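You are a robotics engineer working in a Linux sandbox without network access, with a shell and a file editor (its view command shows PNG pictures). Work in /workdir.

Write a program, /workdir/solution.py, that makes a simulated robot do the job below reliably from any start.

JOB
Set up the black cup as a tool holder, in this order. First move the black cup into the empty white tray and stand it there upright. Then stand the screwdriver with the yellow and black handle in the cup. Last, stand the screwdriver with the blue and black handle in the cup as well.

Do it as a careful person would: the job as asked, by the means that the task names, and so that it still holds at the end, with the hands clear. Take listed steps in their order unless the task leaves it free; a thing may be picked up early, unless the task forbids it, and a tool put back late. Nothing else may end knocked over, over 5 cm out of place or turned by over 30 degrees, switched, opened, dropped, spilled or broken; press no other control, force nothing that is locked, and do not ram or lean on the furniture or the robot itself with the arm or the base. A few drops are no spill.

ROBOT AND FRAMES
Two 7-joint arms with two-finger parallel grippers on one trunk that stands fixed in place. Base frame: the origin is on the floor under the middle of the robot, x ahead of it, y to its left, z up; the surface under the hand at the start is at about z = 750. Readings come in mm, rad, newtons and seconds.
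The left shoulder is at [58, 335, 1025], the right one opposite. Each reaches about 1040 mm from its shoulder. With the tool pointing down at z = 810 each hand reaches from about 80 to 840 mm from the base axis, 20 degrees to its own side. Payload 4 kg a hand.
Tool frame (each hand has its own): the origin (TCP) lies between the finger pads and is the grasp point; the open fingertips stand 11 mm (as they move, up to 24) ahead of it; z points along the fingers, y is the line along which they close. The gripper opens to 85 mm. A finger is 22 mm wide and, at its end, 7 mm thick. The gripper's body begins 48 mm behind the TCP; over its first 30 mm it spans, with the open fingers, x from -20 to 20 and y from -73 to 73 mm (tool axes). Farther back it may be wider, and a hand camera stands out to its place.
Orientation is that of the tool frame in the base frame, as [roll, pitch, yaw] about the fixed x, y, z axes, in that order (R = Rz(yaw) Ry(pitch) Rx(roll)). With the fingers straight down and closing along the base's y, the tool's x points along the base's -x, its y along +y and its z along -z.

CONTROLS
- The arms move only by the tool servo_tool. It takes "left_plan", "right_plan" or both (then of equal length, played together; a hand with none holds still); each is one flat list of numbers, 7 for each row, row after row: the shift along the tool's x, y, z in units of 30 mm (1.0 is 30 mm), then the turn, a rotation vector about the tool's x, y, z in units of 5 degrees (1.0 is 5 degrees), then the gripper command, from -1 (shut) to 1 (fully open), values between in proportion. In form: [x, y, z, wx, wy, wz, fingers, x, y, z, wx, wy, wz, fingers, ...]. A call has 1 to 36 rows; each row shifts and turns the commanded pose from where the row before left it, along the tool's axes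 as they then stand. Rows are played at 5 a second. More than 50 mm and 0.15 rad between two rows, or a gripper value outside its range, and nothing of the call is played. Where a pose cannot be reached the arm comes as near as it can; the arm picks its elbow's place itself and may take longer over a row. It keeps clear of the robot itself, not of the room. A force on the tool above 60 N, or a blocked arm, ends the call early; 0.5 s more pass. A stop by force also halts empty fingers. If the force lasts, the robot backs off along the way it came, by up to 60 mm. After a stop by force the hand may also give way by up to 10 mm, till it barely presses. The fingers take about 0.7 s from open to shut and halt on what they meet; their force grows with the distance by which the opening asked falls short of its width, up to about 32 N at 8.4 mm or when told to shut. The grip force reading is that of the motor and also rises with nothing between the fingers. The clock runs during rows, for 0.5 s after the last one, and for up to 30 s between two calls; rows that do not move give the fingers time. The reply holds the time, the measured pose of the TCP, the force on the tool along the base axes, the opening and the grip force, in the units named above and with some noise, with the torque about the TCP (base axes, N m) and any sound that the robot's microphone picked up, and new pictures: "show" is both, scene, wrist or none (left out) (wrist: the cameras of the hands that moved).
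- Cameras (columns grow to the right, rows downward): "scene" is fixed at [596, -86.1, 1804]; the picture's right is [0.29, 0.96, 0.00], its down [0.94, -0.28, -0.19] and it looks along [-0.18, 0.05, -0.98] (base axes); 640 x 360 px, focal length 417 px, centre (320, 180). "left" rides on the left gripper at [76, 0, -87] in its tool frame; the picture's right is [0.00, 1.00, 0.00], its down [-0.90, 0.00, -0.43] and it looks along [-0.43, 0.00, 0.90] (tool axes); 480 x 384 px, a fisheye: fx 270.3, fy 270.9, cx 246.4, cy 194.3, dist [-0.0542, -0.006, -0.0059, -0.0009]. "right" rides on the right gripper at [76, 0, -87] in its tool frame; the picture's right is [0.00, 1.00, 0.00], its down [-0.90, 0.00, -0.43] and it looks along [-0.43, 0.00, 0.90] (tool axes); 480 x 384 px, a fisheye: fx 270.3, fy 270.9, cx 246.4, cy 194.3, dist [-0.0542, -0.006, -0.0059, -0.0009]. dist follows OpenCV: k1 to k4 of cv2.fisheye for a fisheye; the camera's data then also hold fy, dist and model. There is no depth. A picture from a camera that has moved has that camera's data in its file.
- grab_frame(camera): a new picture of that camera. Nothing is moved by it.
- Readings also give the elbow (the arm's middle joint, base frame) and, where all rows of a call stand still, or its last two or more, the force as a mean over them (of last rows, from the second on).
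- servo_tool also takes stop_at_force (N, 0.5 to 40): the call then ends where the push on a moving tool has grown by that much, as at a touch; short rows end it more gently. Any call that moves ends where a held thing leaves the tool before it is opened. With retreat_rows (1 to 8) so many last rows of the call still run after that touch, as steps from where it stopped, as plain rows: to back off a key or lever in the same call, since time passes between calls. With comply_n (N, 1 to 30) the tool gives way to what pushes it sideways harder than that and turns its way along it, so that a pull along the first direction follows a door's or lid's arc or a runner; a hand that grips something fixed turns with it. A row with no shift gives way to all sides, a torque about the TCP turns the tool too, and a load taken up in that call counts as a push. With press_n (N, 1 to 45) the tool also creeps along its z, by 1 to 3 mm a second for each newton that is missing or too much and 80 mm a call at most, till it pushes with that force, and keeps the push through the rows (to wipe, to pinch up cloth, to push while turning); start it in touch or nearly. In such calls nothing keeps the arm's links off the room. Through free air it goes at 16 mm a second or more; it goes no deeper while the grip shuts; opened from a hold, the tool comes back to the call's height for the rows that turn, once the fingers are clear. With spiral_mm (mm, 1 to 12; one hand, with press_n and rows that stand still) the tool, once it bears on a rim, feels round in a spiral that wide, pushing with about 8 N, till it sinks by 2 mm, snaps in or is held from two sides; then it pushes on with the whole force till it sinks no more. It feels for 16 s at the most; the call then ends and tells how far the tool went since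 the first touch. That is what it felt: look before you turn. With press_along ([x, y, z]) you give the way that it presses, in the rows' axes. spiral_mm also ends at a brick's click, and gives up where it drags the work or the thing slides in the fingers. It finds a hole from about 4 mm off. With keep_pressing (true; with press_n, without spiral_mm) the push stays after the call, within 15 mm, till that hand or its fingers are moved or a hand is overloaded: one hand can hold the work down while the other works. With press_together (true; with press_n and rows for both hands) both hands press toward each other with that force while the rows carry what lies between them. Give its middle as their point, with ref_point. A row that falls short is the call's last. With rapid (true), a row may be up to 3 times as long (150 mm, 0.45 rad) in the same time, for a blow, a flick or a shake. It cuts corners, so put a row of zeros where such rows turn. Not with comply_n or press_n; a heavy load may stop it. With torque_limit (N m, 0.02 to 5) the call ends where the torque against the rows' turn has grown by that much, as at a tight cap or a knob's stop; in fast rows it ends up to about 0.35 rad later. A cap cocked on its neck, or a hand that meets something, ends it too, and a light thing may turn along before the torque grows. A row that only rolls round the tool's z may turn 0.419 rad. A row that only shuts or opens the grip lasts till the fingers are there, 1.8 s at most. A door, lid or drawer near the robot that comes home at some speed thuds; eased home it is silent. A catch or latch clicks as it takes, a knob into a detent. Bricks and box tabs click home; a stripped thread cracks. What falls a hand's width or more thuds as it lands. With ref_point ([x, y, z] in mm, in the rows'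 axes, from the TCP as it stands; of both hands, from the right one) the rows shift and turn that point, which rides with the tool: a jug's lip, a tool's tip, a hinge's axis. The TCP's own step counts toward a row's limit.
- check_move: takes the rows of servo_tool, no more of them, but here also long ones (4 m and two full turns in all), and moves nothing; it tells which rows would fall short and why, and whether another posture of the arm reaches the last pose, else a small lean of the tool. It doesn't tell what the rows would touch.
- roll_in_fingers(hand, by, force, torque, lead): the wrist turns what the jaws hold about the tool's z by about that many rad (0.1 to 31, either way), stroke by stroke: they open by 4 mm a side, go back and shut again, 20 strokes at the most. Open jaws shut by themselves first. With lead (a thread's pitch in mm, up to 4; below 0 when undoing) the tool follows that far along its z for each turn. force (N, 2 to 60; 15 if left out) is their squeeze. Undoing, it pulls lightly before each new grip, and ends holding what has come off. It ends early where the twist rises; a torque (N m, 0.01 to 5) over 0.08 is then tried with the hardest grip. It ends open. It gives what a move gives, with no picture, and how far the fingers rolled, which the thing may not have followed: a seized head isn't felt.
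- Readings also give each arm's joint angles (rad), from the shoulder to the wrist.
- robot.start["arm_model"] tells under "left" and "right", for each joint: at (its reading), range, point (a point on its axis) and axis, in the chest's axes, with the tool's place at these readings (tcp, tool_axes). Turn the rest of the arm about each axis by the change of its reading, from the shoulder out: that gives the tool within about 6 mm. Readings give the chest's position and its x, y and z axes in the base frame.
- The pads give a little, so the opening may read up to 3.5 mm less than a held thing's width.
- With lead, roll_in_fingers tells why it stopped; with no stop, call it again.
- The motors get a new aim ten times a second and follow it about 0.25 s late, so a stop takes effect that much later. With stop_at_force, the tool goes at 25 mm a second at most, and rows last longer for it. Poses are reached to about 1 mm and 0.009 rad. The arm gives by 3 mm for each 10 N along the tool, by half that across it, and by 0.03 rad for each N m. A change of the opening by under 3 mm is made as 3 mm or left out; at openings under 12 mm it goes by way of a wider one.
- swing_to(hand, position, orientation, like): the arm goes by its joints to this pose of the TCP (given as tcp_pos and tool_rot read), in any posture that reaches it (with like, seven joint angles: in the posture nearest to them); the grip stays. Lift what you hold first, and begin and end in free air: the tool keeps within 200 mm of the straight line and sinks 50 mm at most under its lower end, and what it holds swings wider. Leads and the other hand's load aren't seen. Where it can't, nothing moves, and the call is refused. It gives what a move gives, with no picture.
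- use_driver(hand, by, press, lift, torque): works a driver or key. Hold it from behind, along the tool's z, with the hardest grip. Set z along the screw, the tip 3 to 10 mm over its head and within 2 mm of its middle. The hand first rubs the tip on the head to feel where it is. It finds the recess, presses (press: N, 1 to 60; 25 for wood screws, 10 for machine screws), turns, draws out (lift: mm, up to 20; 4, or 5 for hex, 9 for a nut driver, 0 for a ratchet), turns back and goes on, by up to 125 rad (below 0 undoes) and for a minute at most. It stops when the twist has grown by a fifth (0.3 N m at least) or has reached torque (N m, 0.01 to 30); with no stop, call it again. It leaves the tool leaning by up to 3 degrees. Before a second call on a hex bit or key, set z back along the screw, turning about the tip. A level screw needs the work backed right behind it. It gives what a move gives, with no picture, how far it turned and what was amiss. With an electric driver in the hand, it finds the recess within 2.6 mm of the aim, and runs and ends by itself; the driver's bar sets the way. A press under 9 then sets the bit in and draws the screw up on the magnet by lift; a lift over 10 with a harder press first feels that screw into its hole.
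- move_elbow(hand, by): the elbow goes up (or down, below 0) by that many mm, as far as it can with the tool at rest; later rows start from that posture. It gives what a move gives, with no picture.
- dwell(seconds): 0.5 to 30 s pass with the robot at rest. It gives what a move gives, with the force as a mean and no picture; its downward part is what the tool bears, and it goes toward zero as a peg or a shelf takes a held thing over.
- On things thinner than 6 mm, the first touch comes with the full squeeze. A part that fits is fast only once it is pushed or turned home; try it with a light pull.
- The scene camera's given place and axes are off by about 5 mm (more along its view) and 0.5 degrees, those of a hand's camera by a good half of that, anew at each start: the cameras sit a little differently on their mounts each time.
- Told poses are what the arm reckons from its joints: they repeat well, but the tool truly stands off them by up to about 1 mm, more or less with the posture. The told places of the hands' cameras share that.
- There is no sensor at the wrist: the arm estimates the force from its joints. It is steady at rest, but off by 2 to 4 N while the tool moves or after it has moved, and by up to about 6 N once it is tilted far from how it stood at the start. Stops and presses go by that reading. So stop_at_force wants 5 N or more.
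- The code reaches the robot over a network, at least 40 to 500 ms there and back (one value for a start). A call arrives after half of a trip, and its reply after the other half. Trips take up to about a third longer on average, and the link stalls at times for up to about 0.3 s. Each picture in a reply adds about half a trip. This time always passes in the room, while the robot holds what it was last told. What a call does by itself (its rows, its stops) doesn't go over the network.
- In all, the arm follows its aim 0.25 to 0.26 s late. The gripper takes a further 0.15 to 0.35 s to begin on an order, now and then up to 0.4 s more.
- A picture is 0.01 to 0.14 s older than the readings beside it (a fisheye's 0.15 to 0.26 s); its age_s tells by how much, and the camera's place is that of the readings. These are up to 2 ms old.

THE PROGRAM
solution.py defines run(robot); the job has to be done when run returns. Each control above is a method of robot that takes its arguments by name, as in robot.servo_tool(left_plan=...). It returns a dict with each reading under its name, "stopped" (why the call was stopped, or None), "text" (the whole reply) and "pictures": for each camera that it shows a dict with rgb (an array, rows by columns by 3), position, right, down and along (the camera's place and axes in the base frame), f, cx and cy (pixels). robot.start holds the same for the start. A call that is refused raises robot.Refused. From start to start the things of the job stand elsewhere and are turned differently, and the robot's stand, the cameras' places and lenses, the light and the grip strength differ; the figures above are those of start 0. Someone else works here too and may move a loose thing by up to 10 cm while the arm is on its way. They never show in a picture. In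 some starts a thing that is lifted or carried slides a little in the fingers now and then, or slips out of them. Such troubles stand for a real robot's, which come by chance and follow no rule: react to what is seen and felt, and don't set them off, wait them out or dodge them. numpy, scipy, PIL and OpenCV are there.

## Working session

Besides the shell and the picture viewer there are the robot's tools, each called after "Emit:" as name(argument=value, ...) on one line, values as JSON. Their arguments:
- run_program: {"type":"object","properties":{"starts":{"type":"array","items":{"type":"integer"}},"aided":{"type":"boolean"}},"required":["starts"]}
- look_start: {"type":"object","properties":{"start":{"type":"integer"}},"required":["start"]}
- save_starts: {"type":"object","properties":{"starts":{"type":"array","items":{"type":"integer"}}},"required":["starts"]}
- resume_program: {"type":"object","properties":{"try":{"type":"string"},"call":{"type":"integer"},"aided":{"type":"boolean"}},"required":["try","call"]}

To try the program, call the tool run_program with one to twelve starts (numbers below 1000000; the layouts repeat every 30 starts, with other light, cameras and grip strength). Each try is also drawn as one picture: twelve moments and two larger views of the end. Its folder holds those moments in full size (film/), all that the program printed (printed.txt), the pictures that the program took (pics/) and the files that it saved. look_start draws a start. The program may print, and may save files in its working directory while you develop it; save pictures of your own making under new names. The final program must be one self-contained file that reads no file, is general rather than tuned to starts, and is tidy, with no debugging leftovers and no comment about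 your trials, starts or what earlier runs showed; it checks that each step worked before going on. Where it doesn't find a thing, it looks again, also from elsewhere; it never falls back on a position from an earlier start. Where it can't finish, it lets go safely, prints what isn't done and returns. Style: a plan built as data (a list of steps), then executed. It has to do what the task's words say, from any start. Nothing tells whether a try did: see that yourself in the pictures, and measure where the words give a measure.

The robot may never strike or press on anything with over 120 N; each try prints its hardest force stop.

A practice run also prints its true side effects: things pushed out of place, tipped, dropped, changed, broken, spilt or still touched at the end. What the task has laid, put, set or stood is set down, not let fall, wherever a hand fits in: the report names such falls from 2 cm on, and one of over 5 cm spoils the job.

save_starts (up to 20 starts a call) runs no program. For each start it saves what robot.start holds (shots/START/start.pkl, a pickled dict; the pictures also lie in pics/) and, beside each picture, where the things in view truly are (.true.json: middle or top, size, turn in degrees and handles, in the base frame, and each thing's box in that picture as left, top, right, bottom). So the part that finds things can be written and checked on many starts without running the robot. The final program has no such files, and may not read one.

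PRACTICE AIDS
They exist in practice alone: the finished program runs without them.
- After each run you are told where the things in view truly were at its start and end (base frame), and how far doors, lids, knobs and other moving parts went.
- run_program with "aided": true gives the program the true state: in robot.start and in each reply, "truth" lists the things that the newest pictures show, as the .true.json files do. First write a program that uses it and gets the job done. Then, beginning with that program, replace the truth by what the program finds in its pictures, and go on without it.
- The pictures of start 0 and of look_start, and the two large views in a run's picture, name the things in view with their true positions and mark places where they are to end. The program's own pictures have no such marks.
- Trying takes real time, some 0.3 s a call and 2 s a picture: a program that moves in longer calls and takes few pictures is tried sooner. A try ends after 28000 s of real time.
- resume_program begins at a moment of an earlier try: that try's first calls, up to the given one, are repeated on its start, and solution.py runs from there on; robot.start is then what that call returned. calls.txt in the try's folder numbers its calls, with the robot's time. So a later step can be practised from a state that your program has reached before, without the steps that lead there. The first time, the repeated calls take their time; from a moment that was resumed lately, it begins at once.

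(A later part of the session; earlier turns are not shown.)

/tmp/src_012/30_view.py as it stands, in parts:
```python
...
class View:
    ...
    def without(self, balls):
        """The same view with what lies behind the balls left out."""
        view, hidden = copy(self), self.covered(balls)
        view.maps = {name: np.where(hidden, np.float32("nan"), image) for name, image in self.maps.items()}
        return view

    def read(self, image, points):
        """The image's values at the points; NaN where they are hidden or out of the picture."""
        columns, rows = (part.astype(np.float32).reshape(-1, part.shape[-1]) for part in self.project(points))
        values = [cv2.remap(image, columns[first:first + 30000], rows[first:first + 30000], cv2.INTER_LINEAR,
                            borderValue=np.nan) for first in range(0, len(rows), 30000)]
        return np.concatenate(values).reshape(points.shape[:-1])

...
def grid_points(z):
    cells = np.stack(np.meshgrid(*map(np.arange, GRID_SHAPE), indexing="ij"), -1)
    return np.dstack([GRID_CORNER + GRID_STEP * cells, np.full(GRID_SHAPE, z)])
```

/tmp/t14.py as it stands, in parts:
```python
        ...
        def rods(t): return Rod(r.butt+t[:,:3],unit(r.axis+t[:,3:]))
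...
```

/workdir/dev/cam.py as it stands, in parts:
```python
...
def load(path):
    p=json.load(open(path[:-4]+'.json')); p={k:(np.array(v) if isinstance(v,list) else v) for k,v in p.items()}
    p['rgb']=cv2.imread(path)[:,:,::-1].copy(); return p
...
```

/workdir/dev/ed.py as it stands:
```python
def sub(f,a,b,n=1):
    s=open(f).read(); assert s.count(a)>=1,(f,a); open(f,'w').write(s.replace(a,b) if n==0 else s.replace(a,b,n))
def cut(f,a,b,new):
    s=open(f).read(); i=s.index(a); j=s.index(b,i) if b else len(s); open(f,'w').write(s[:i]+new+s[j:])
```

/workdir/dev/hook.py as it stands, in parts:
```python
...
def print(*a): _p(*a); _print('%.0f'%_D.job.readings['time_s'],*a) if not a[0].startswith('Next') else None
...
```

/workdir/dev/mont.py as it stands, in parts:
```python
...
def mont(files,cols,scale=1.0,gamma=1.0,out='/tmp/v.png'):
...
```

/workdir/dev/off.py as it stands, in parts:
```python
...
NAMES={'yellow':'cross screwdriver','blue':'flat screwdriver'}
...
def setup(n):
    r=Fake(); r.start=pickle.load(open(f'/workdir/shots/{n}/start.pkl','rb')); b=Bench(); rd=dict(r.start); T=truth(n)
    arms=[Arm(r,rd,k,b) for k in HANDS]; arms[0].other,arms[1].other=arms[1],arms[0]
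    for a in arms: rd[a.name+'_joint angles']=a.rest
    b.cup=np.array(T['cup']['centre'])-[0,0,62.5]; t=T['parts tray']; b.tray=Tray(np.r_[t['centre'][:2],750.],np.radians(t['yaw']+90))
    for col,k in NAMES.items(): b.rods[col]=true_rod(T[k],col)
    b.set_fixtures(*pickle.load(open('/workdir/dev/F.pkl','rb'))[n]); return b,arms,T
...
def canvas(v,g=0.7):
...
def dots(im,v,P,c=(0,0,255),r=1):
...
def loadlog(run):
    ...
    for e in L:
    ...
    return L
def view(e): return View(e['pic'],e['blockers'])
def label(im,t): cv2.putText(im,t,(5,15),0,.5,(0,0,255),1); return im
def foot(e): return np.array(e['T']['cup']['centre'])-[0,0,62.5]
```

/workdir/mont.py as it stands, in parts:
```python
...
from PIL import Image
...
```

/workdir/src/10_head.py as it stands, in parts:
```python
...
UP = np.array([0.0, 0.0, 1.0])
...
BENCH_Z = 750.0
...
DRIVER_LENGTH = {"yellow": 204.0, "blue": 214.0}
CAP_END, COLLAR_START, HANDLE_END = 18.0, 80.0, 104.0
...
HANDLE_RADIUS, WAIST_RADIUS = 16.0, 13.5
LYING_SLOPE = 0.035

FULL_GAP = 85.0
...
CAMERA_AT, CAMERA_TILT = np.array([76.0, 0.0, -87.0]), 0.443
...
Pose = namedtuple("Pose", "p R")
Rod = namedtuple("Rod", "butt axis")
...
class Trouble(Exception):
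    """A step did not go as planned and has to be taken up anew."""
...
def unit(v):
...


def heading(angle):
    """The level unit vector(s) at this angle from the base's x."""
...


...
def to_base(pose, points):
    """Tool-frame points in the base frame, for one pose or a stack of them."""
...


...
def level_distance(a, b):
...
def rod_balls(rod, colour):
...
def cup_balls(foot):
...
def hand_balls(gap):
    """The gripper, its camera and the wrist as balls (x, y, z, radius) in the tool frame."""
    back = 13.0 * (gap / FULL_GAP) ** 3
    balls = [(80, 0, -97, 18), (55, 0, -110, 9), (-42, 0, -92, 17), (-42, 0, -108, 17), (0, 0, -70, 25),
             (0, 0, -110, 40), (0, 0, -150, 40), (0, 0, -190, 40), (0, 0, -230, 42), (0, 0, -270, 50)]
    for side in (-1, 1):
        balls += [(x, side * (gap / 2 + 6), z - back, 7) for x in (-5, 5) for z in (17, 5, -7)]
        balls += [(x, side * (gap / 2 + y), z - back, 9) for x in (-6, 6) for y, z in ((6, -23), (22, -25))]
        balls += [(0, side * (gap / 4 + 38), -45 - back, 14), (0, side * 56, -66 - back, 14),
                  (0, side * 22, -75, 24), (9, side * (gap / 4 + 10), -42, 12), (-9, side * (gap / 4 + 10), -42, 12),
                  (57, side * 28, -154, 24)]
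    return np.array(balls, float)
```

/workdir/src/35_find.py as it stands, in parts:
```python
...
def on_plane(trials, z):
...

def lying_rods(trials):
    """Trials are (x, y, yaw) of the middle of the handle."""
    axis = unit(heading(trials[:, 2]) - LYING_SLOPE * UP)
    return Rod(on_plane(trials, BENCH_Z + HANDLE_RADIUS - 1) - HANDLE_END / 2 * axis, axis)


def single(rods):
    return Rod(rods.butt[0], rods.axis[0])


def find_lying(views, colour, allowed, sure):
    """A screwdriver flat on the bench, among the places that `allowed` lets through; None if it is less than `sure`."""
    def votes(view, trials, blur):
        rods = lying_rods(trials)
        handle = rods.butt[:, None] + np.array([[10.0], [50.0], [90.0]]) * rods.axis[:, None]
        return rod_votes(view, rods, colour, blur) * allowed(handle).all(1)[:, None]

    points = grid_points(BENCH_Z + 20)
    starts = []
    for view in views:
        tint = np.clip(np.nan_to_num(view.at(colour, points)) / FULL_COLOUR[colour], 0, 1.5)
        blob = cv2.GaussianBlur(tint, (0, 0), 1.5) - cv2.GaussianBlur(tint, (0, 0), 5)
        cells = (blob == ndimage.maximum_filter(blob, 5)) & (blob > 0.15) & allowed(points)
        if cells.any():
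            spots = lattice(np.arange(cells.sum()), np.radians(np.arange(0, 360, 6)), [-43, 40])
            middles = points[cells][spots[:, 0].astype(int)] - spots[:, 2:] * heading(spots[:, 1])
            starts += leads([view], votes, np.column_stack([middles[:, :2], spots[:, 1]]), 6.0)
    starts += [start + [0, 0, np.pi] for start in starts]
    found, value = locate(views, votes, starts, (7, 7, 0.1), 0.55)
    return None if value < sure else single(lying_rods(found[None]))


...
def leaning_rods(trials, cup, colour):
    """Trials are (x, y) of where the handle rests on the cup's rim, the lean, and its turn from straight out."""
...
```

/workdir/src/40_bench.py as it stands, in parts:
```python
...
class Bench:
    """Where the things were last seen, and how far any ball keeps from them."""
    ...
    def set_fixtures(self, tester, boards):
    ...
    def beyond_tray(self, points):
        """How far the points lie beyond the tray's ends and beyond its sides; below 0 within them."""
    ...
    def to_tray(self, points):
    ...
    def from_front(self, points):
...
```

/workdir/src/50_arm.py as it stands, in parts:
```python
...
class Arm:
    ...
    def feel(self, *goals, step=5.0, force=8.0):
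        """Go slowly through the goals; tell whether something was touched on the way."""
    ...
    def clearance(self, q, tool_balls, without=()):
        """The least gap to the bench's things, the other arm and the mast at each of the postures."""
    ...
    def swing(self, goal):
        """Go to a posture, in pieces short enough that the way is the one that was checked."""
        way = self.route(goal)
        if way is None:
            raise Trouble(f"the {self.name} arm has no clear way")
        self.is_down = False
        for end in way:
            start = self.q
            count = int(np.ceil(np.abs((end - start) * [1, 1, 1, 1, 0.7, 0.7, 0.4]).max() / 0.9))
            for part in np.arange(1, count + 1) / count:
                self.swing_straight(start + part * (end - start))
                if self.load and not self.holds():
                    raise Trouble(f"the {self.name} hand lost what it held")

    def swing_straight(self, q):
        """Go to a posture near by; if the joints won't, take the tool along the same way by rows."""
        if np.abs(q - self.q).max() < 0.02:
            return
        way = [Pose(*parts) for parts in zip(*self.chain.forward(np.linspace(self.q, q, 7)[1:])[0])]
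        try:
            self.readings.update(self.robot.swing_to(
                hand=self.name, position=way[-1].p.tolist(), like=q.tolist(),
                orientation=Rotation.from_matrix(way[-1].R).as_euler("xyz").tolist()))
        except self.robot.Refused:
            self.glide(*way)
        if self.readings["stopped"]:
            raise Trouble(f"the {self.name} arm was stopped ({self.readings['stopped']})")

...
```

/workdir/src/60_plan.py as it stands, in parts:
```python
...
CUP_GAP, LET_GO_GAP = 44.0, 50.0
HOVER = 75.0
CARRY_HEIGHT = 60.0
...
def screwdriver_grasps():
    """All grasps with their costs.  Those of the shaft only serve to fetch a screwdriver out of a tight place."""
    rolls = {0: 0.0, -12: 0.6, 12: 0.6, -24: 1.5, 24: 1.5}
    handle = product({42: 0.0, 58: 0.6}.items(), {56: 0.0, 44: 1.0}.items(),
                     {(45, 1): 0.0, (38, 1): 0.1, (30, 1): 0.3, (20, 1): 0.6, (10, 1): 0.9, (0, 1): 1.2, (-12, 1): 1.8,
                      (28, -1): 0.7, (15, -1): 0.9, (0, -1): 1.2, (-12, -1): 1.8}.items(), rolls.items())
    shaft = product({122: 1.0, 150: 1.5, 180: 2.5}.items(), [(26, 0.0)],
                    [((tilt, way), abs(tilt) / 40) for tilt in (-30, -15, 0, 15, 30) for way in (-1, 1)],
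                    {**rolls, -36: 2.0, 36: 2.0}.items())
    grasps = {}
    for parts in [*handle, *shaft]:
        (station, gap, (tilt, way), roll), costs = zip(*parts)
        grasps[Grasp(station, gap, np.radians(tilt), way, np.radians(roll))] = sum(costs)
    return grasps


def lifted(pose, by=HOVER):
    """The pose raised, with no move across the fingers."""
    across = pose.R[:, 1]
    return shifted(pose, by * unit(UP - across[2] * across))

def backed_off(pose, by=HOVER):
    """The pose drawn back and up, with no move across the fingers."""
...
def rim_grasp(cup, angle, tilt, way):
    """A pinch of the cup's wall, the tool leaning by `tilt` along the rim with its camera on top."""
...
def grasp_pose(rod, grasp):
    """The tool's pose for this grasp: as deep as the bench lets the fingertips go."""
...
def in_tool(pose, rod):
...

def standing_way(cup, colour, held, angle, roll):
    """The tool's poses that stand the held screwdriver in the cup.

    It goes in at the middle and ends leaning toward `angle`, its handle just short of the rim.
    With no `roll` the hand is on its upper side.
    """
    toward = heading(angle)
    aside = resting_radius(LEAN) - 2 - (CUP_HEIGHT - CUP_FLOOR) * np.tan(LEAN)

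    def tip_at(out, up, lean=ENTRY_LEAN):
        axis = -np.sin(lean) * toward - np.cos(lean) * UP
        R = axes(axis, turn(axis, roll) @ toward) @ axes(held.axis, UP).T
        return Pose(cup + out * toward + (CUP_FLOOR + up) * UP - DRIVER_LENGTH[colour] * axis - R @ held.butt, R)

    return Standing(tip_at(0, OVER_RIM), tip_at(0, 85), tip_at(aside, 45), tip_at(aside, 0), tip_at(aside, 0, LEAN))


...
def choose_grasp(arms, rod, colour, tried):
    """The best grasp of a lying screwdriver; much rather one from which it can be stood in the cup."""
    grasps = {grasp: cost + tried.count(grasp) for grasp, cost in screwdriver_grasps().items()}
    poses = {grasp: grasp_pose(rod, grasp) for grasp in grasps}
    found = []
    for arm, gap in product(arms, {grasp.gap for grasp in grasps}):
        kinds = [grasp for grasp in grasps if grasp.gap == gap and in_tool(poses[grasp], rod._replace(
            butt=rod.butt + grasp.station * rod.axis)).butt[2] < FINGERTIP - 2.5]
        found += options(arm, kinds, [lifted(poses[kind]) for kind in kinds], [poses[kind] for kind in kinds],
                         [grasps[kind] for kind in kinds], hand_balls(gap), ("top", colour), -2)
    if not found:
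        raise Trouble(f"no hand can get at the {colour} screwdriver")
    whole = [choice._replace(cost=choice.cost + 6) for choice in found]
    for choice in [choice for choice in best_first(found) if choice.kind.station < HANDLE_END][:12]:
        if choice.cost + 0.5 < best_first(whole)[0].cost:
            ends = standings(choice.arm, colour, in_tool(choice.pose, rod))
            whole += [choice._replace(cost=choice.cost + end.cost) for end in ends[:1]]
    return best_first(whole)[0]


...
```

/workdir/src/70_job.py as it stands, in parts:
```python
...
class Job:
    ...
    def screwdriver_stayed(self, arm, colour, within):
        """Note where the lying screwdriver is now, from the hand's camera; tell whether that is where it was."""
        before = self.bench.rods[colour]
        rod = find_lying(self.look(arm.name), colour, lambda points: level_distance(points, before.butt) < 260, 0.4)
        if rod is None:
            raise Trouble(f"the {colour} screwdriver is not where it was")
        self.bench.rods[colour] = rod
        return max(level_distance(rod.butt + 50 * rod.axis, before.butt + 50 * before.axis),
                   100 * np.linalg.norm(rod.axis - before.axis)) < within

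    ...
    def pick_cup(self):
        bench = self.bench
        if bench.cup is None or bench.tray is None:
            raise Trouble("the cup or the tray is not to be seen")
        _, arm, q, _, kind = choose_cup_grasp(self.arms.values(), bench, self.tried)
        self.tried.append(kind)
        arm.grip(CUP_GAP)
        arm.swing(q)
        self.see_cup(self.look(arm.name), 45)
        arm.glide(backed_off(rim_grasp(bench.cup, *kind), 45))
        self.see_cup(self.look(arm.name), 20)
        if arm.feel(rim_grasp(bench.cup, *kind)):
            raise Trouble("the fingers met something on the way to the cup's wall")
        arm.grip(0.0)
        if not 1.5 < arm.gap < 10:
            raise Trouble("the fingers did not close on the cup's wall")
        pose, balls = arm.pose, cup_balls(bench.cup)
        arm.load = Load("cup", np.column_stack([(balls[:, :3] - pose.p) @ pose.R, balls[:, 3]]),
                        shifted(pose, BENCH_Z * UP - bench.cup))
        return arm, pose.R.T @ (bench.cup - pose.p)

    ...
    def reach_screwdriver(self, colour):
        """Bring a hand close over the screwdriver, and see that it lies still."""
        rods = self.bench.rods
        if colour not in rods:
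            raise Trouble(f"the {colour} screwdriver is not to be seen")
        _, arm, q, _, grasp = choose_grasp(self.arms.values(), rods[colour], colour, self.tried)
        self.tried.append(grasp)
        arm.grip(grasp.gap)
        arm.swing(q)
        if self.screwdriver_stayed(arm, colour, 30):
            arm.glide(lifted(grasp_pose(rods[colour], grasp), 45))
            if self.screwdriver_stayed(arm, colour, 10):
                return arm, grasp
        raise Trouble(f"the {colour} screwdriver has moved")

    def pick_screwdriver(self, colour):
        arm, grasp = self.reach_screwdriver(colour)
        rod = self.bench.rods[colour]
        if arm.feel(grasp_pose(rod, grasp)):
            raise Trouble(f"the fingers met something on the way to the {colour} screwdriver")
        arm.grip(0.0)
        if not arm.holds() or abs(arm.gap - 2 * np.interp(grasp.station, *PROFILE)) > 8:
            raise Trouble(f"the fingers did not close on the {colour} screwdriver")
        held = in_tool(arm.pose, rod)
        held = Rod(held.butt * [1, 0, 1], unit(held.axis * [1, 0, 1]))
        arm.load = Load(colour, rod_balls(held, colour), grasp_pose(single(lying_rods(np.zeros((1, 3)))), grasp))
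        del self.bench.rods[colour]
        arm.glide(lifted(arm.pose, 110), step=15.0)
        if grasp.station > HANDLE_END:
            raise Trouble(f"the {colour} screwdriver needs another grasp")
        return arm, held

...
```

```bash
cd /workdir/src && python3 - <<'E'
import sys; sys.path.insert(0,'../dev')
from ed import *
sub('10_head.py','''    return np.array(balls, float)
''','''    return np.array(balls, float)


def closing_balls(gap):
    """The open hand and all that its fingertips sweep as they close."""
    return np.vstack([hand_balls(gap), list(product((-5, 5), np.linspace(-gap / 2, gap / 2, 5), (17, 5), [7]))])
''')
sub('60_plan.py','''[grasps[kind] for kind in kinds], hand_balls(gap), ("top", colour), -2)''','''[grasps[kind] for kind in kinds], closing_balls(gap), ("top", colour), -2)''')
sub('50_arm.py','''        """Go to a posture, in pieces short enough that the way is the one that was checked."""
''','''        """Go to a posture, in pieces short enough that the way is the one that was checked."""
        if np.abs(goal - self.q).max() < 0.02:
            return
''')
sub('50_arm.py','''        if np.abs(q - self.q).max() < 0.02:
            return
        way = [Pose(*parts)''','''        way = [Pose(*parts)''')
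E
cd .. && cat > /tmp/t30.py <<'E'
exec(open('/workdir/dev/off.py').read())
part=int(sys.argv[1]); rng=np.random.default_rng(part); out=[]
for k in range(30):
    n=int(rng.integers(30)); b,arms,T=setup(n); b.cup=b.tray.centre+[0,0,4]; col='blue'
    b.rods={'yellow':single(leaning_rods(np.r_[b.cup[:2]+46*heading(rng.uniform(0,6.3))[:2],0.24,0][None],b.cup,'yellow'))}
    while 1:
        yaw=b.tray.yaw+np.pi/2*rng.integers(4)+rng.normal()*0.12
        rod=single(lying_rods(np.r_[b.tray.centre[:2]+rng.uniform(-200,200,2),yaw][None])); B=rod_balls(rod,col)
        g=b.clearance(B[:,:3],B[:,3],('top',)); 
        if 0<g<5 and (b.beyond_tray(B[:,:3]).max(0)>0).all() and (b.from_front(B[:,:3])>10).all() and (b.to_tray(B[:,:3])<30).sum()>5: break
    b.rods[col]=rod
    try: c=choose_grasp(arms,rod,col,[]); out.append('s%d/g%d/r%.0f:%.1f'%(c.kind.station,c.kind.gap,np.degrees(c.kind.roll),c.cost))
    except Trouble: out.append('NONE')
print(' '.join(out))
E
export OMP_NUM_THREADS=1; (python3 /tmp/t30.py 0 & python3 /tmp/t30.py 1; wait)
```

```text
NONE s58/g56/r-12:6.7 s180/g26/r0:12.2 s42/g44/r-12:9.3 s42/g56/r0:1.9 s122/g26/r-24:13.9 s42/g56/r0:2.5 s150/g26/r0:8.9 s180/g26/r0:9.1 s42/g56/r0:4.1 s122/g26/r0:10.7 s122/g26/r0:10.1 s122/g26/r-24:13.3 s122/g26/r0:11.7 s42/g56/r0:1.8 s42/g56/r12:8.4 NONE s42/g56/r0:2.6 s42/g56/r0:2.3 s42/g56/r0:2.6 s150/g26/r0:8.3 s180/g26/r-12:9.4 s150/g26/r0:10.2 s150/g26/r0:8.6 NONE s150/g26/r0:8.5 s42/g56/r0:1.8 s180/g26/r0:8.9 NONE s122/g26/r24:12.1
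s42/g56/r0:4.8 s122/g26/r0:7.3 s42/g56/r0:2.7 s42/g56/r-12:3.6 s42/g56/r0:6.5 s180/g26/r0:9.5 s42/g44/r-12:9.2 s180/g26/r0:11.3 s42/g56/r0:3.3 NONE s42/g56/r0:4.0 NONE s150/g26/r0:11.1 s42/g56/r0:6.0 s122/g26/r0:7.8 s150/g26/r0:7.9 s122/g26/r0:7.7 s42/g56/r0:2.1 NONE s42/g56/r-12:7.6 s122/g26/r-24:13.1 s150/g26/r0:8.9 s122/g26/r24:12.9 s42/g56/r0:2.1 NONE s42/g56/r0:2.2 s42/g56/r0:3.1 s150/g26/r-12:10.4 s42/g56/r-12:4.4 NONE
```

```bash
cd /workdir/src && python3 - <<'E'
import sys; sys.path.insert(0,'../dev')
from ed import *
sub('60_plan.py','''product({42: 0.0, 58: 0.6}.items(), {56''','''product({42: 0.0, 58: 0.6, 22: 2.0}.items(), {56''')
sub('60_plan.py','''product({122: 1.0, 150: 1.5, 180: 2.5}.items(), [(26, 0.0)],''','''product({122: 1.0, 150: 1.5, 180: 2.5}.items(), {26: 0.0, 16: 2.0}.items(),''')
E
cd ..; export OMP_NUM_THREADS=1; time (python3 /tmp/t30.py 0 & python3 /tmp/t30.py 1; wait)
```

```text
NONE s58/g56/r-12:6.7 s180/g26/r0:12.2 s42/g44/r-12:9.3 s42/g56/r0:1.9 s122/g16/r0:13.3 s42/g56/r0:2.5 s150/g26/r0:8.9 s180/g26/r0:9.1 s42/g56/r0:4.1 s122/g26/r0:10.7 s122/g26/r0:10.1 s150/g16/r0:12.9 s122/g26/r0:11.7 s42/g56/r0:1.8 s22/g56/r12:6.7 NONE s42/g56/r0:2.6 s42/g56/r0:2.3 s42/g56/r0:2.6 s150/g26/r0:8.3 s180/g26/r-12:9.4 s150/g26/r0:10.2 s150/g26/r0:8.6 s22/g56/r0:6.3 s150/g26/r0:8.5 s42/g56/r0:1.8 s180/g26/r0:8.9 s122/g16/r-36:16.3 s122/g26/r24:12.1
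s22/g56/r0:3.6 s122/g26/r0:7.3 s42/g56/r0:2.7 s42/g56/r-12:3.6 s22/g56/r0:3.9 s180/g26/r0:9.5 s42/g44/r-12:9.2 s180/g26/r0:11.3 s42/g56/r0:3.3 s22/g56/r0:6.0 s42/g56/r0:4.0 NONE s22/g44/r-12:10.2 s42/g56/r0:6.0 s122/g26/r0:7.8 s150/g26/r0:7.9 s122/g26/r0:7.7 s42/g56/r0:2.1 s122/g16/r-36:16.5 s42/g56/r-12:7.6 s122/g26/r-24:13.1 s150/g26/r0:8.9 s22/g56/r0:5.8 s42/g56/r0:2.1 s22/g44/r-12:9.4 s42/g56/r0:2.2 s42/g56/r0:3.1 s150/g26/r-12:10.4 s42/g56/r-12:4.4 s150/g16/r0:14.9
real	1m14.534s
user	2m6.555s
sys	0m4.796s
```

```bash
cd /workdir && cat > /tmp/g2.py <<'E'
exec(open('/workdir/dev/off.py').read())
near=pickle.load(open('/tmp/near.pkl','rb')); ims=[]
def trod(t,col):
    a=unit(np.array(t['centre'])-t['handles'][0]); return Rod(np.array(t['centre'])-a*DRIVER_LENGTH[col]/2,a)
for run,i,col,e in near:
    t=trod(e['T'][NAMES[col]],col); mid=t.butt+52*t.axis
    if mid[2]>769 or abs(t.axis[2])>0.11:
        print(run,i,col,mid,np.degrees(np.arcsin(t.axis[2])).round())
        e['pic']['rgb']=cv2.imdecode(e['pic']['rgb'],1); v=view(e); im=canvas(v); dots(im,v,t.butt+np.linspace(0,200,9)[:,None]*t.axis); ims.append(label(im,run[-2:]+' %d'%i))
mont([ims[k] for k in np.linspace(0,len(ims)-1,9).astype(int)])
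E
cat dev/mont.py; python3 /tmp/g2.py
```

```text
import sys,numpy as np,cv2,glob
def mont(files,cols,scale=1.0,gamma=1.0,out='/tmp/v.png'):
    ims=[]
    for f in files:
        im=cv2.imread(f) if isinstance(f,str) else f
        im=(255*(im/255.)**gamma).astype(np.uint8)
        im=cv2.resize(im,None,fx=scale,fy=scale,interpolation=cv2.INTER_CUBIC if scale>1 else cv2.INTER_AREA)
        if isinstance(f,str): cv2.putText(im,f.split('/')[-1][:-4],(5,15),0,0.5,(0,0,255),1)
        ims.append(im)
    H=max(i.shape[0] for i in ims);W=max(i.shape[1] for i in ims)
    rows=(len(ims)+cols-1)//cols
    M=np.zeros((rows*H,cols*W,3),np.uint8)
    for k,im in enumerate(ims):
        M[k//cols*H:k//cols*H+im.shape[0],k%cols*W:k%cols*W+im.shape[1]]=im
    cv2.imwrite(out,M)
if __name__=='__main__':
    mont(sys.argv[4:],int(sys.argv[1]),float(sys.argv[2]),float(sys.argv[3]))
013_start23 40 blue [436.3 -37.6 891.1] -53.0
013_start23 45 blue [436.3 -37.6 891.1] -53.0
013_start23 50 blue [436.3 -37.6 891.1] -53.0
015_start48 58 blue [ 454.3 -430.2  764.3] -8.0
015_start48 59 blue [ 454.3 -430.2  764.3] -8.0
015_start48 64 blue [ 447.9 -427.2  764.4] -7.0
015_start48 65 blue [ 447.9 -427.2  764.4] -7.0
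015_start48 70 blue [ 450.2 -437.   764.4] -7.0
015_start48 71 blue [ 450.2 -437.   764.4] -7.0
016_start55 28 yellow [551.7 408.8 764.2] -7.0
016_start55 29 yellow [551.7 408.8 764.2] -7.0
017_start61 62 blue [ 659.1 -104.2  766. ] -9.0
017_start61 63 blue [ 659.1 -104.2  766. ] -9.0
017_start68 30 yellow [568.9 214.  764.2] -7.0
017_start68 31 yellow [568.9 214.  764.2] -7.0
017_start70 55 blue [ 685.5 -113.6  784.2] -9.0
017_start70 60 blue [ 685.5 -113.6  784.2] -9.0
017_start70 65 blue [ 685.5 -113.6  784.2] -9.0
017_start70 70 blue [ 685.5 -113.6  784.2] -9.0
017_start70 75 blue [ 685.5 -113.6  784.2] -9.0
017_start70 80 blue [ 685.5 -113.6  784.2] -9.0
017_start70 81 blue [ 685.5 -113.6  784.2] -9.0
017_start70 93 blue [563.8 -99.4 764.4] -7.0
017_start70 94 blue [563.8 -99.4 764.4] -7.0
017_start75 29 yellow [355.4 174.7 784.1] -8.0
017_start75 34 yellow [355.4 174.7 784.1] -8.0
017_start75 39 yellow [355.4 174.7 784.1] -8.0
017_start75 44 yellow [355.4 174.7 784.1] -8.0
017_start75 49 yellow [355.4 174.7 784.1] -8.0
017_start75 54 yellow [355.4 174.7 784.1] -8.0
017_start75 59 yellow [355.4 174.7 784.1] -8.0
017_start75 64 yellow [355.4 174.7 784.1] -8.0
017_start75 69 yellow [355.4 174.7 784.1] -8.0
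017_start75 74 yellow [355.4 174.7 784.1] -8.0
017_start75 79 yellow [355.4 174.7 784.1] -8.0
017_start75 80 yellow [355.4 174.7 784.1] -8.0
017_start75 85 yellow [355.4 174.7 784.1] -8.0
017_start75 90 yellow [355.4 174.7 784.1] -8.0
017_start75 95 yellow [355.4 174.7 784.1] -8.0
017_start75 100 yellow [355.4 174.7 784.1] -8.0
017_start81 29 yellow [792.8 144.  764.2] -7.0
017_start81 30 yellow [792.8 144.  764.2] -7.0
017_start81 35 yellow [583.7 301.5 764.2] -7.0
017_start81 36 yellow [583.7 301.5 764.2] -7.0Traceback (most recent call last):
  File "/tmp/g2.py", line 10, in <module>
    mont([ims[k] for k in np.linspace(0,len(ims)-1,9).astype(int)])
    ~~~~^^^^^^^^^^^^^^^^^^^^^^^^^^^^^^^^^^^^^^^^^^^^^^^^^^^^^^^^^^^
TypeError: mont() missing 1 required positional argument: 'cols'
```

```bash
cd /workdir/src && python3 - <<'E'
import sys; sys.path.insert(0,'../dev')
from ed import *
sub('10_head.py','''LYING_SLOPE = 0.035
''','''
# How one may lie, flat or propped on a rim: the height of its handle's middle and its slope toward the tip.
FLAT = (15.0, -0.035)
PROPPED = [(21.0, 0.14), (30.0, 0.35), (35.0, -0.17), (45.0, -0.14)]
''')
cut('35_find.py','def lying_rods(','def single(','''def lying_rods(trials, lie=FLAT):
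    """Trials are (x, y, yaw) of the middle of the handle."""
    axis = unit(heading(trials[:, 2]) + lie[1] * UP)
    return Rod(on_plane(trials, BENCH_Z + lie[0]) - HANDLE_END / 2 * axis, axis)


''')
sub('35_find.py','''def find_lying(views, colour, allowed, sure):
    """A screwdriver flat on the bench, among the places that `allowed` lets through; None if it is less than `sure`."""
    def votes(view, trials, blur):
        rods = lying_rods(trials)
''','''def fit_lying(views, colour, allowed, lie):
    """The screwdriver that lies like this and fits the views best, and how well it does."""
    def votes(view, trials, blur):
        rods = lying_rods(trials, lie)
''')
sub('35_find.py','points = grid_points(BENCH_Z + 20)\n    starts','points = grid_points(BENCH_Z + lie[0] + 5)\n    starts')
sub('35_find.py','''    return None if value < sure else single(lying_rods(found[None]))
''','''    return None if found is None else single(lying_rods(found[None], lie)), value


def find_lying(views, colour, allowed, sure):
    """A lying screwdriver, among the places that `allowed` lets through; None if it is less than `sure`."""
    rod, value = fit_lying(views, colour, allowed, FLAT)
    for lie in PROPPED if value < 0.72 else []:
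        propped, fits = fit_lying(views, colour, allowed, lie)
        if fits - 0.08 > value:
            rod, value = propped, fits - 0.08
    return None if value < sure else rod
''')
E
cd ..; cat > /tmp/g3.py <<'E'
exec(open('/workdir/dev/off.py').read())
near=pickle.load(open('/tmp/near.pkl','rb')); part=int(sys.argv[1]); out=[]
def trod(t,col):
    a=unit(np.array(t['centre'])-t['handles'][0]); return Rod(np.array(t['centre'])-a*DRIVER_LENGTH[col]/2,a)
for run,i,col,e in near[part::2]:
    t=trod(e['T'][NAMES[col]],col); mid=t.butt+52*t.axis
    e['pic']['rgb']=cv2.imdecode(e['pic']['rgb'],1); v=view(e)
    R=[fit_lying([v],col,lambda p:level_distance(p,t.butt)<260,lie) for lie in [FLAT]+PROPPED]
    out.append((run,i,col,mid,t.axis,[(val,None if r is None else r.butt+52*r.axis-mid,None if r is None else r.axis) for r,val in R]))
pickle.dump(out,open(f'/tmp/g3_{part}.pkl','wb'))
E
cat > /tmp/g4.py <<'E'
import pickle,numpy as np
np.set_printoptions(precision=1,suppress=True,linewidth=200)
O=sorted(pickle.load(open('/tmp/g3_0.pkl','rb'))+pickle.load(open('/tmp/g3_1.pkl','rb')),key=lambda o:o[:2]); V=[]
for run,i,col,mid,ax,R in O:
    v=np.array([r[0] for r in R]); k=0 if v[0]>=0.72 else np.argmax(v-np.r_[0,[.08]*(len(v)-1)])
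    if mid[2]<769 and ax[2]<0.04: V.append((v[0],v[1:].max()))
    if k or mid[2]>769 or ax[2]>0.04 or v[0]<0.66: print(run[1:3],run[-2:],i,col[0],'z%.0f s%.0f'%(mid[2]-750,np.degrees(ax[2])),(v*100).astype(int),k,R[k][1],'' if R[k][1] is None else '%.0f°'%np.degrees(np.arccos(min(1,R[k][2]@ax))))
V=np.array(V); print(np.percentile(V[:,0],[1,5,25,50,90])*100,np.percentile(V[:,1]-V[:,0],[10,50,90,99,100])*100)
E
export OMP_NUM_THREADS=1; time (python3 /tmp/g3.py 0 & python3 /tmp/g3.py 1; wait); python3 /tmp/g4.py
```

```text
13 23 40 b z141 s-46 [47 41  0 40  0] 0 [ 164.7 -225.8 -126.1] 96°
13 23 45 b z141 s-46 [43 51  0 43 43] 1 [ 184.6  -38.3 -120.1] 122°
13 23 50 b z141 s-46 [46 50  0 48 44] 0 [ 195.7  -45.5 -126.1] 116°
13 26 29 b z16 s-1 [0 0 0 0 0] 0 None 
14 36 17 y z15 s0 [53  0  0  0  0] 0 [1.6 5.5 0. ] 2°
14 41 16 y z15 s0 [62 51  0  0  0] 0 [ -2.  -20.7   0. ] 2°
14 41 22 y z15 s0 [59  0 47 42 45] 0 [-3.1 -3.7  0. ] 2°
14 46 29 b z15 s0 [49  0  0  0  0] 0 [55.6 29.9  0. ] 102°
15 40 17 y z15 s0 [64 56 48 48  0] 0 [-0.2  4.1  0. ] 2°
15 47 23 y z17 s-1 [55 44 44 47 55] 0 [ 1.3  2.4 -1.9] 4°
17 61 30 y z15 s0 [65 68 58  0  0] 0 [1.2 5.  0. ] 2°
17 61 31 y z15 s0 [60  0 48 51 46] 0 [-0.4  6.2  0. ] 2°
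17 70 55 b z34 s-9 [46 60 61 83 67] 3 [ 1.6 -2.   0.8] 3°
17 70 60 b z34 s-9 [63 45 53 59 74] 4 [ -9.3 -11.9  10.8] 3°
17 70 65 b z34 s-9 [50 45  0 78 77] 3 [0.8 1.2 0.8] 4°
17 70 70 b z34 s-9 [ 0 57 39 48 45] 1 [  1.1  -1.  -13.2] 17°
17 70 75 b z34 s-9 [46 47 53 83 73] 3 [ 0.8 -2.9  0.8] 3°
17 70 80 b z34 s-9 [64 70 63 83 61] 3 [ 1.2 -0.9  0.8] 3°
17 70 81 b z34 s-9 [59 65 52 80 53] 3 [ 1.3 -1.1  0.8] 4°
17 71 23 y z15 s0 [65  0 60 50  0] 0 [ 1.3 -1.8  0. ] 2°
17 75 29 y z34 s-8 [41 49 46 83 65] 3 [ 1.7 -1.3  0.9] 2°
17 75 34 y z34 s-8 [47 42 47 83 65] 3 [ 1.3 -0.7  0.9] 2°
17 75 39 y z34 s-8 [48 44 45 82 65] 3 [ 1.3 -0.6  0.9] 2°
17 75 44 y z34 s-8 [48 50 47 83 65] 3 [ 0.2 -0.4  0.9] 2°
17 75 49 y z34 s-8 [47 54 47 81 65] 3 [ 1.1 -0.5  0.9] 2°
17 75 54 y z34 s-8 [ 0  0 46 82 65] 3 [ 1.  -0.3  0.9] 2°
17 75 59 y z34 s-8 [46 42 47 83 65] 3 [ 0.9 -0.5  0.9] 2°
17 75 64 y z34 s-8 [ 0  0 47 82 62] 3 [ 0.8 -0.1  0.9] 2°
17 75 69 y z34 s-8 [ 0  0  0 82 68] 3 [1.1 0.6 0.9] 2°
17 75 74 y z34 s-8 [48 55 42 83 65] 3 [ 0.3 -0.7  0.9] 2°
17 75 79 y z34 s-8 [50 40 45 82 65] 3 [ 0.8 -0.7  0.9] 2°
17 75 80 y z34 s-8 [48 40 44 82 65] 3 [ 0.8 -1.2  0.9] 2°
17 75 85 y z34 s-8 [45 43 46 83 65] 3 [ 0.9 -0.1  0.9] 2°
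17 75 90 y z34 s-8 [ 0  0 49 82 63] 3 [ 1.7 -0.6  0.9] 2°
17 75 95 y z34 s-8 [44  0 49 83 65] 3 [ 1.7 -0.6  0.9] 2°
17 75 100 y z34 s-8 [49 44  0 83 65] 3 [0.8 0.1 0.9] 2°
17 81 30 y z14 s-7 [63 51 48 49 39] 0 [1.  4.5 0.8] 5°
17 89 16 y z15 s0 [65 54 55 50 45] 0 [-0.1 -4.3  0. ] 2°
17 89 17 y z15 s0 [56 58 48  0 43] 0 [ 0.4 -5.   0. ] 2°
17 89 56 b z17 s-1 [0 0 0 0 0] 0 None 
17 89 61 b z17 s-1 [58 60 44 72 64] 3 [ 6.8 -3.6 18.1] 9°
17 89 66 b z17 s-1 [57 45 41 65 61] 0 [  8.3 -25.8  -1.9] 33°
17 89 72 b z17 s-1 [0 0 0 0 0] 0 None 
[49.8 65.4 73.5 77.7 82.9] [-20.7  -8.1  -0.4   3.5  14.1]
real	1m58.495s
user	3m41.785s
sys	0m11.077s
```

```bash
cd /workdir && cat > /tmp/g5.py <<'E'
exec(open('/workdir/dev/off.py').read())
near=pickle.load(open('/tmp/near.pkl','rb')); ims=[]
want={('017_start89',56),('017_start89',61),('017_start89',66),('017_start89',72),('013_start26',29),('017_start70',70),('015_start47',23),('014_start36',17),('017_start89',17)}
for run,i,col,e in near:
    if (run,i) in want:
        e['pic']['rgb']=cv2.imdecode(e['pic']['rgb'],1); v=view(e); im=canvas(v); t=e['T'][NAMES[col]]; dots(im,v,[t['centre'],t['handles'][0]],r=2); ims.append(label(im,run[-2:]+' %d'%i))
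mont(ims,3,0.9)
E
python3 /tmp/g5.py
```

```text
(no output)
```

View /tmp/v.png

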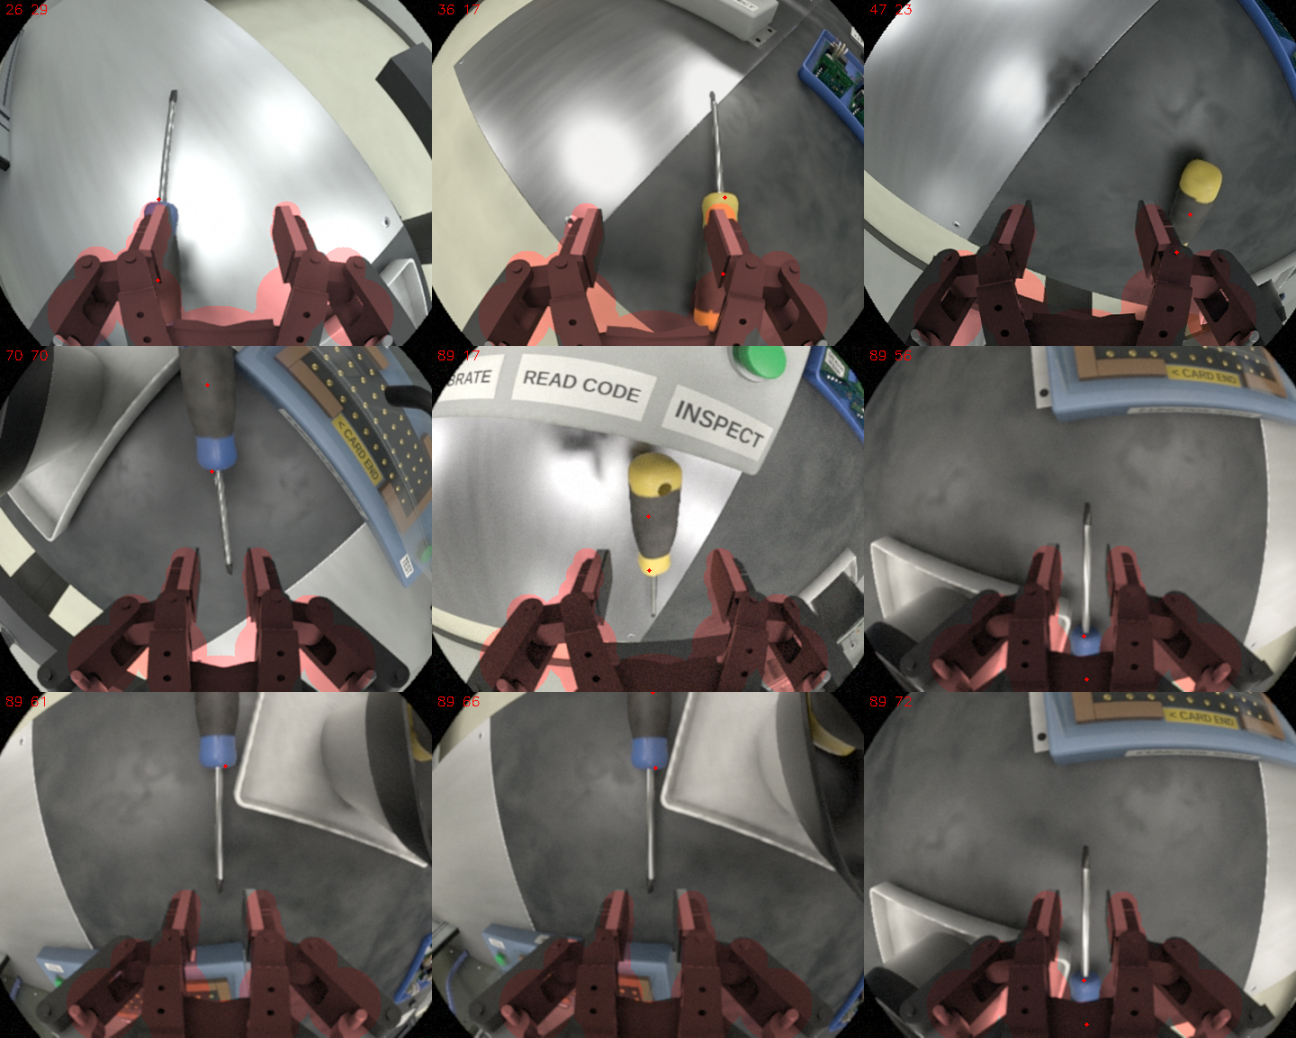

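```bash
cd /workdir/src && python3 - <<'E'
import sys; sys.path.insert(0,'../dev')
from ed import *
sub('60_plan.py','''def standing_way(''','''def hidden_bands(pose, rod):
    """How many of the handle's two coloured bands are out of the picture, or behind the palm, just over this pose."""
    butt, axis = in_tool(lifted(pose, CLOSE_HOVER), rod)
    x, _, z = (butt + np.array([[9.0], [92.0]]) * axis - CAMERA_AT).T
    below_centre = np.arctan2(-x, z) - CAMERA_TILT
    return ((below_centre < -0.64) | (below_centre > 0.52)).sum()


def standing_way(''')
sub('60_plan.py','HOVER = 75.0','HOVER, CLOSE_HOVER = 75.0, 45.0')
sub('60_plan.py','''    grasps = {grasp: cost + tried.count(grasp) for grasp, cost in screwdriver_grasps().items()}
    poses = {grasp: grasp_pose(rod, grasp) for grasp in grasps}
''','''    poses = {grasp: grasp_pose(rod, grasp) for grasp in GRASPS}
    grasps = {grasp: cost + tried.count(grasp) + 4 * hidden_bands(poses[grasp], rod) for grasp, cost in GRASPS.items()}
''')
sub('60_plan.py','''    return grasps


def lifted(''','''    return grasps


GRASPS = screwdriver_grasps()


def lifted(''')
sub('70_job.py','backed_off(rim_grasp(bench.cup, *kind), 45)','backed_off(rim_grasp(bench.cup, *kind), CLOSE_HOVER)')
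sub('70_job.py','lifted(grasp_pose(rods[colour], grasp), 45)','lifted(grasp_pose(rods[colour], grasp), CLOSE_HOVER)')
sub('70_job.py','''        return max(level_distance(rod.butt + 50 * rod.axis, before.butt + 50 * before.axis),
                   100 * np.linalg.norm(rod.axis - before.axis)) < within''','''        return max(level_distance(rod.butt + 50 * rod.axis, before.butt + 50 * before.axis),
                   100 * level_distance(rod.axis, before.axis)) < within''')
sub('70_job.py','''        rod = self.bench.rods[colour]
        if arm.feel(grasp_pose(rod, grasp)):
''','''        rod = self.bench.rods[colour]
        pose, balls = grasp_pose(rod, grasp), closing_balls(grasp.gap)
        if self.bench.clearance(to_base(pose, balls[:, :3]), balls[:, 3], ("top", colour)) < -6:
            raise Trouble(f"there is no room for the fingers beside the {colour} screwdriver")
        if arm.feel(pose):
''')
E
cd ..; python3 - <<'E'
exec(open('/workdir/dev/off.py').read())
rod=single(lying_rods(np.array([[500,0,0.]])))
for st in (22,42,58,122,150,180):
    print(st,[(int(np.degrees(g.tilt).round()),g.way,int(hidden_bands(grasp_pose(rod,g),rod))) for g in GRASPS if g.station==st and g.roll==0 and g.gap in(56,26)])
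E
```

```text
22 [(45, 1, 0), (38, 1, 0), (30, 1, 0), (20, 1, 0), (10, 1, 0), (0, 1, 0), (-12, 1, 0), (28, -1, 0), (15, -1, 0), (0, -1, 0), (-12, -1, 0)]
42 [(45, 1, 0), (38, 1, 0), (30, 1, 0), (20, 1, 0), (10, 1, 0), (0, 1, 0), (-12, 1, 0), (28, -1, 0), (15, -1, 0), (0, -1, 0), (-12, -1, 0)]
58 [(45, 1, 0), (38, 1, 0), (30, 1, 0), (20, 1, 0), (10, 1, 0), (0, 1, 0), (-12, 1, 0), (28, -1, 0), (15, -1, 0), (0, -1, 0), (-12, -1, 0)]
122 [(-30, -1, 0), (-30, 1, 0), (-15, -1, 0), (-15, 1, 0), (0, -1, 1), (0, 1, 0), (15, -1, 1), (15, 1, 1), (30, -1, 1), (30, 1, 1)]
150 [(-30, -1, 0), (-30, 1, 0), (-15, -1, 1), (-15, 1, 0), (0, -1, 1), (0, 1, 1), (15, -1, 1), (15, 1, 1), (30, -1, 1), (30, 1, 1)]
180 [(-30, -1, 1), (-30, 1, 0), (-15, -1, 1), (-15, 1, 0), (0, -1, 1), (0, 1, 1), (15, -1, 1), (15, 1, 1), (30, -1, 2), (30, 1, 2)]
```

```bash
cd /workdir && cat /tmp/ev2.py; cat /tmp/t1.py
```

```text
exec(open('/workdir/dev/off.py').read())
_loc=locate
def locate(*a):
    global VAL
    r=_loc(*a); VAL=r[1]; return r
def trod(e,col):
    t=e['T'].get(NAMES[col]); return t and true_rod(t,col)
runs=sorted(r.split('/')[-1] for p in sys.argv[2:] for r in glob.glob('/workdir/runs/'+p))[int(sys.argv[1])::2]
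out=[]
for run in runs:
    L=loadlog(run); i=0; n=int(run.split('start')[1])
    b=Bench(); b.set_fixtures(*pickle.load(open('/workdir/dev/F.pkl','rb'))[n%30])
    while i<len(L):
        t=L[i]['tag']; k=3 if t in('survey','cup_stayed','see_tray') else 1
        if t=='survey':
            while i+k<len(L) and L[i+k]['tag']=='look_down': k+=1
        g=L[i:i+k]; e=g[-1]; i+=k
        if t not in('survey','cup_stayed') or 'cup' not in e['T']: continue
        c=foot(e); c[2]=750 if c[2]<752 else 754
        if t=='cup_stayed':
            balls=np.vstack([rod_balls(trod(e,col),col) for col in NAMES])
            vs=[view(x).without(balls) for x in g if not e['load'].get(x['cam'])]
            r=find_cup(vs,c[2],c+[60,-53,0]); out.append((run,i-1,t,'cup',None if r is None else level_distance(r,c),VAL))
        else:
            balls=np.vstack([cup_balls(c)]+[rod_balls(trod(e,col),col) for col in NAMES if trod(e,col).axis[2]<-0.5])
            vs=[view(x).without(balls) for x in g]
            for col in NAMES:
                tr=trod(e,col); st=tr.axis[2]<-0.5
                if st or (i%3==0):
                    x=find_lying(vs,col,b.is_open); out.append((run,i-1,'not lying' if st else 'lying',col,None if x is None else np.linalg.norm(x.butt-tr.butt),VAL))
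pickle.dump(out,open(f'/tmp/ev{sys.argv[1]}.pkl','wb'))
exec(open('/workdir/dev/off.py').read())
def show(r): return '%s s%d g%d b%.0f w%d r%.0f c%.1f'%(r.arm.name[0],*r.kind[:2],np.degrees(r.kind[2]),r.kind[3],np.degrees(r.kind[4]),r.cost)
for n in range(int(sys.argv[1]),30,2):
    b,arms,T=setup(n); b.cup=b.tray.centre+4*UP; out=[]
    for col in NAMES:
        t=time.time()
        try:
            c=choose_grasp(arms,b.rods[col],col,[]); s=show(c); t1=time.time()-t; a=c.arm; r1=len(a.route(c.q))
            held=in_tool(c.pose,b.rods[col]); W=standings(a,col,held) if c.kind.station<104 else []
            a.readings[a.name+'_joint angles']=a.chain.follow(c.q[None],[stacked([lifted(c.pose,110)])])[0][0]; a.readings[a.name+'_finger_gap']=33
            a.load=Load(col,rod_balls(held,col),grasp_pose(single(lying_rods(np.zeros((1,3)))),c.kind)); t=time.time()
            r2=len(a.route((W or resting_places(a))[0].q)); out.append('%s %s %.0fs legs %d %d %.1fs'%(s,'' if W else 'REGRASP',t1,r1,r2,time.time()-t))
            b.rods[col]=Rod(to_base(W[0].pose,held.butt[None])[0],W[0].pose.R@held.axis) if W else b.rods[col]
        except (Trouble,TypeError) as e: out.append(str(e).upper())
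        for a in arms: a.load=None; a.readings[a.name+'_joint angles']=a.rest
    print(n,' | '.join(out))
```

```bash
cd /workdir && cat > /tmp/ev3.py <<'E'
exec(open('/workdir/dev/off.py').read())
def trod(e,col):
    t=e['T'][NAMES[col]]; a=unit(np.array(t['centre'])-t['handles'][0]); return Rod(np.array(t['centre'])-a*DRIVER_LENGTH[col]/2,a)
runs=sorted(r.split('/')[-1] for p in sys.argv[2:] for r in glob.glob('/workdir/runs/'+p))[int(sys.argv[1])::2]
for run in runs:
    L=loadlog(run); i=0; n=int(run.split('start')[1]); seen=set()
    b=Bench(); b.set_fixtures(*pickle.load(open('/workdir/dev/F.pkl','rb'))[n%30])
    while i<len(L):
        t=L[i]['tag']; k=3 if t in('survey','cup_stayed','see_tray') else 1
        if t=='survey':
            while i+k<len(L) and L[i+k]['tag']=='look_down': k+=1
        g=L[i:i+k]; e=g[-1]; i+=k
        if t!='survey' or 'cup' not in e['T'] or foot(e)[2]<700: continue
        c=foot(e); c[2]=750 if c[2]<752 else 754
        balls=np.vstack([cup_balls(c)]+[rod_balls(trod(e,col),col) for col in NAMES if trod(e,col).axis[2]<-0.5 and trod(e,col).butt[2]>700]); vs=None
        for col in NAMES:
            tr=trod(e,col); key=(col,*(tr.butt/25).round()) if tr.butt[2]>700 else col; absent=tr.axis[2]<-0.5 or tr.butt[2]<700
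            if key in seen: continue
            seen.add(key); vs=vs or [view(x).without(balls) for x in g]
            R=[fit_lying(vs,col,b.is_open,FLAT)]
            if R[0][1]<0.72: R+=[fit_lying(vs,col,b.is_open,l) for l in PROPPED]
            mid=tr.butt+52*tr.axis
            if len(R)>1 or mid[2]>770: print(run[-2:],i-1,k,col[0],'ABSENT' if absent else 'z%.0f'%(mid[2]-750),' '.join('%.2f/%s'%(v,'-' if r is None else int(level_distance(r.butt+52*r.axis,mid))) for r,v in R),flush=True)
E
export OMP_NUM_THREADS=1; time (python3 /tmp/ev3.py 0 '01[67]*' & python3 /tmp/ev3.py 1 '01[67]*'; wait)
```

```text
52 3 4 y z15 0.72/6 0.68/2 0.50/6 0.50/9 0.40/12
48 40 3 y ABSENT 0.00/- 0.00/- 0.00/- 0.00/- 0.00/-
48 52 3 b ABSENT 0.38/405 0.36/213 0.18/374 0.36/361 0.28/246
52 33 3 y ABSENT 0.00/- 0.00/- 0.00/- 0.00/- 0.00/-
52 45 3 b ABSENT 0.55/316 0.56/303 0.44/298 0.35/246 0.48/276
53 33 3 y ABSENT 0.00/- 0.00/- 0.00/- 0.00/- 0.00/-
53 45 3 b ABSENT 0.44/457 0.38/185 0.60/108 0.58/123 0.58/125
54 28 3 y ABSENT 0.00/- 0.00/- 0.00/- 0.00/- 0.00/-
54 40 3 b ABSENT 0.38/290 0.48/288 0.43/282 0.58/300 0.58/283
55 27 4 y z14 0.70/5 0.62/7 0.60/13 0.68/18 0.67/23
56 28 3 y ABSENT 0.00/- 0.00/- 0.00/- 0.00/- 0.00/-
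55 40 3 y ABSENT 0.00/- 0.00/- 0.00/- 0.00/- 0.00/-
56 40 3 b ABSENT 0.56/367 0.53/302 0.47/397 0.55/382 0.55/369
55 52 3 b ABSENT 0.49/341 0.53/327 0.28/126 0.38/142 0.38/114
61 42 3 y ABSENT 0.00/- 0.00/- 0.00/- 0.00/- 0.00/-
62 40 9 y ABSENT 0.00/- 0.00/- 0.00/- 0.00/- 0.00/-
61 48 4 y ABSENT 0.00/- 0.00/- 0.00/- 0.00/- 0.00/-
61 74 3 b ABSENT 0.31/330 0.49/300 0.42/292 0.57/305 0.48/336
70 48 3 y ABSENT 0.00/- 0.00/- 0.00/- 0.00/- 0.00/-
70 54 4 b z34 0.79/10
68 42 3 y ABSENT 0.00/- 0.00/- 0.00/- 0.00/- 0.00/-
75 28 4 y z34 0.82/7
68 68 3 b ABSENT 0.41/469 0.47/417 0.47/387 0.50/388 0.49/370
89 3 4 y z15 0.71/3 0.71/4 0.56/22 0.66/15 0.50/21
71 48 3 y ABSENT 0.00/- 0.00/- 0.00/- 0.00/- 0.00/-
89 42 3 y ABSENT 0.00/- 0.00/- 0.00/- 0.00/- 0.00/-
71 74 3 b ABSENT 0.38/418 0.39/409 0.00/- 0.37/201 0.35/156
81 54 3 y ABSENT 0.24/444 0.00/- 0.00/- 0.00/- 0.00/-
81 80 3 b ABSENT 0.22/279 0.28/318 0.31/275 0.58/192 0.46/183
real	2m17.757s
user	3m33.032s
sys	0m37.991s
```

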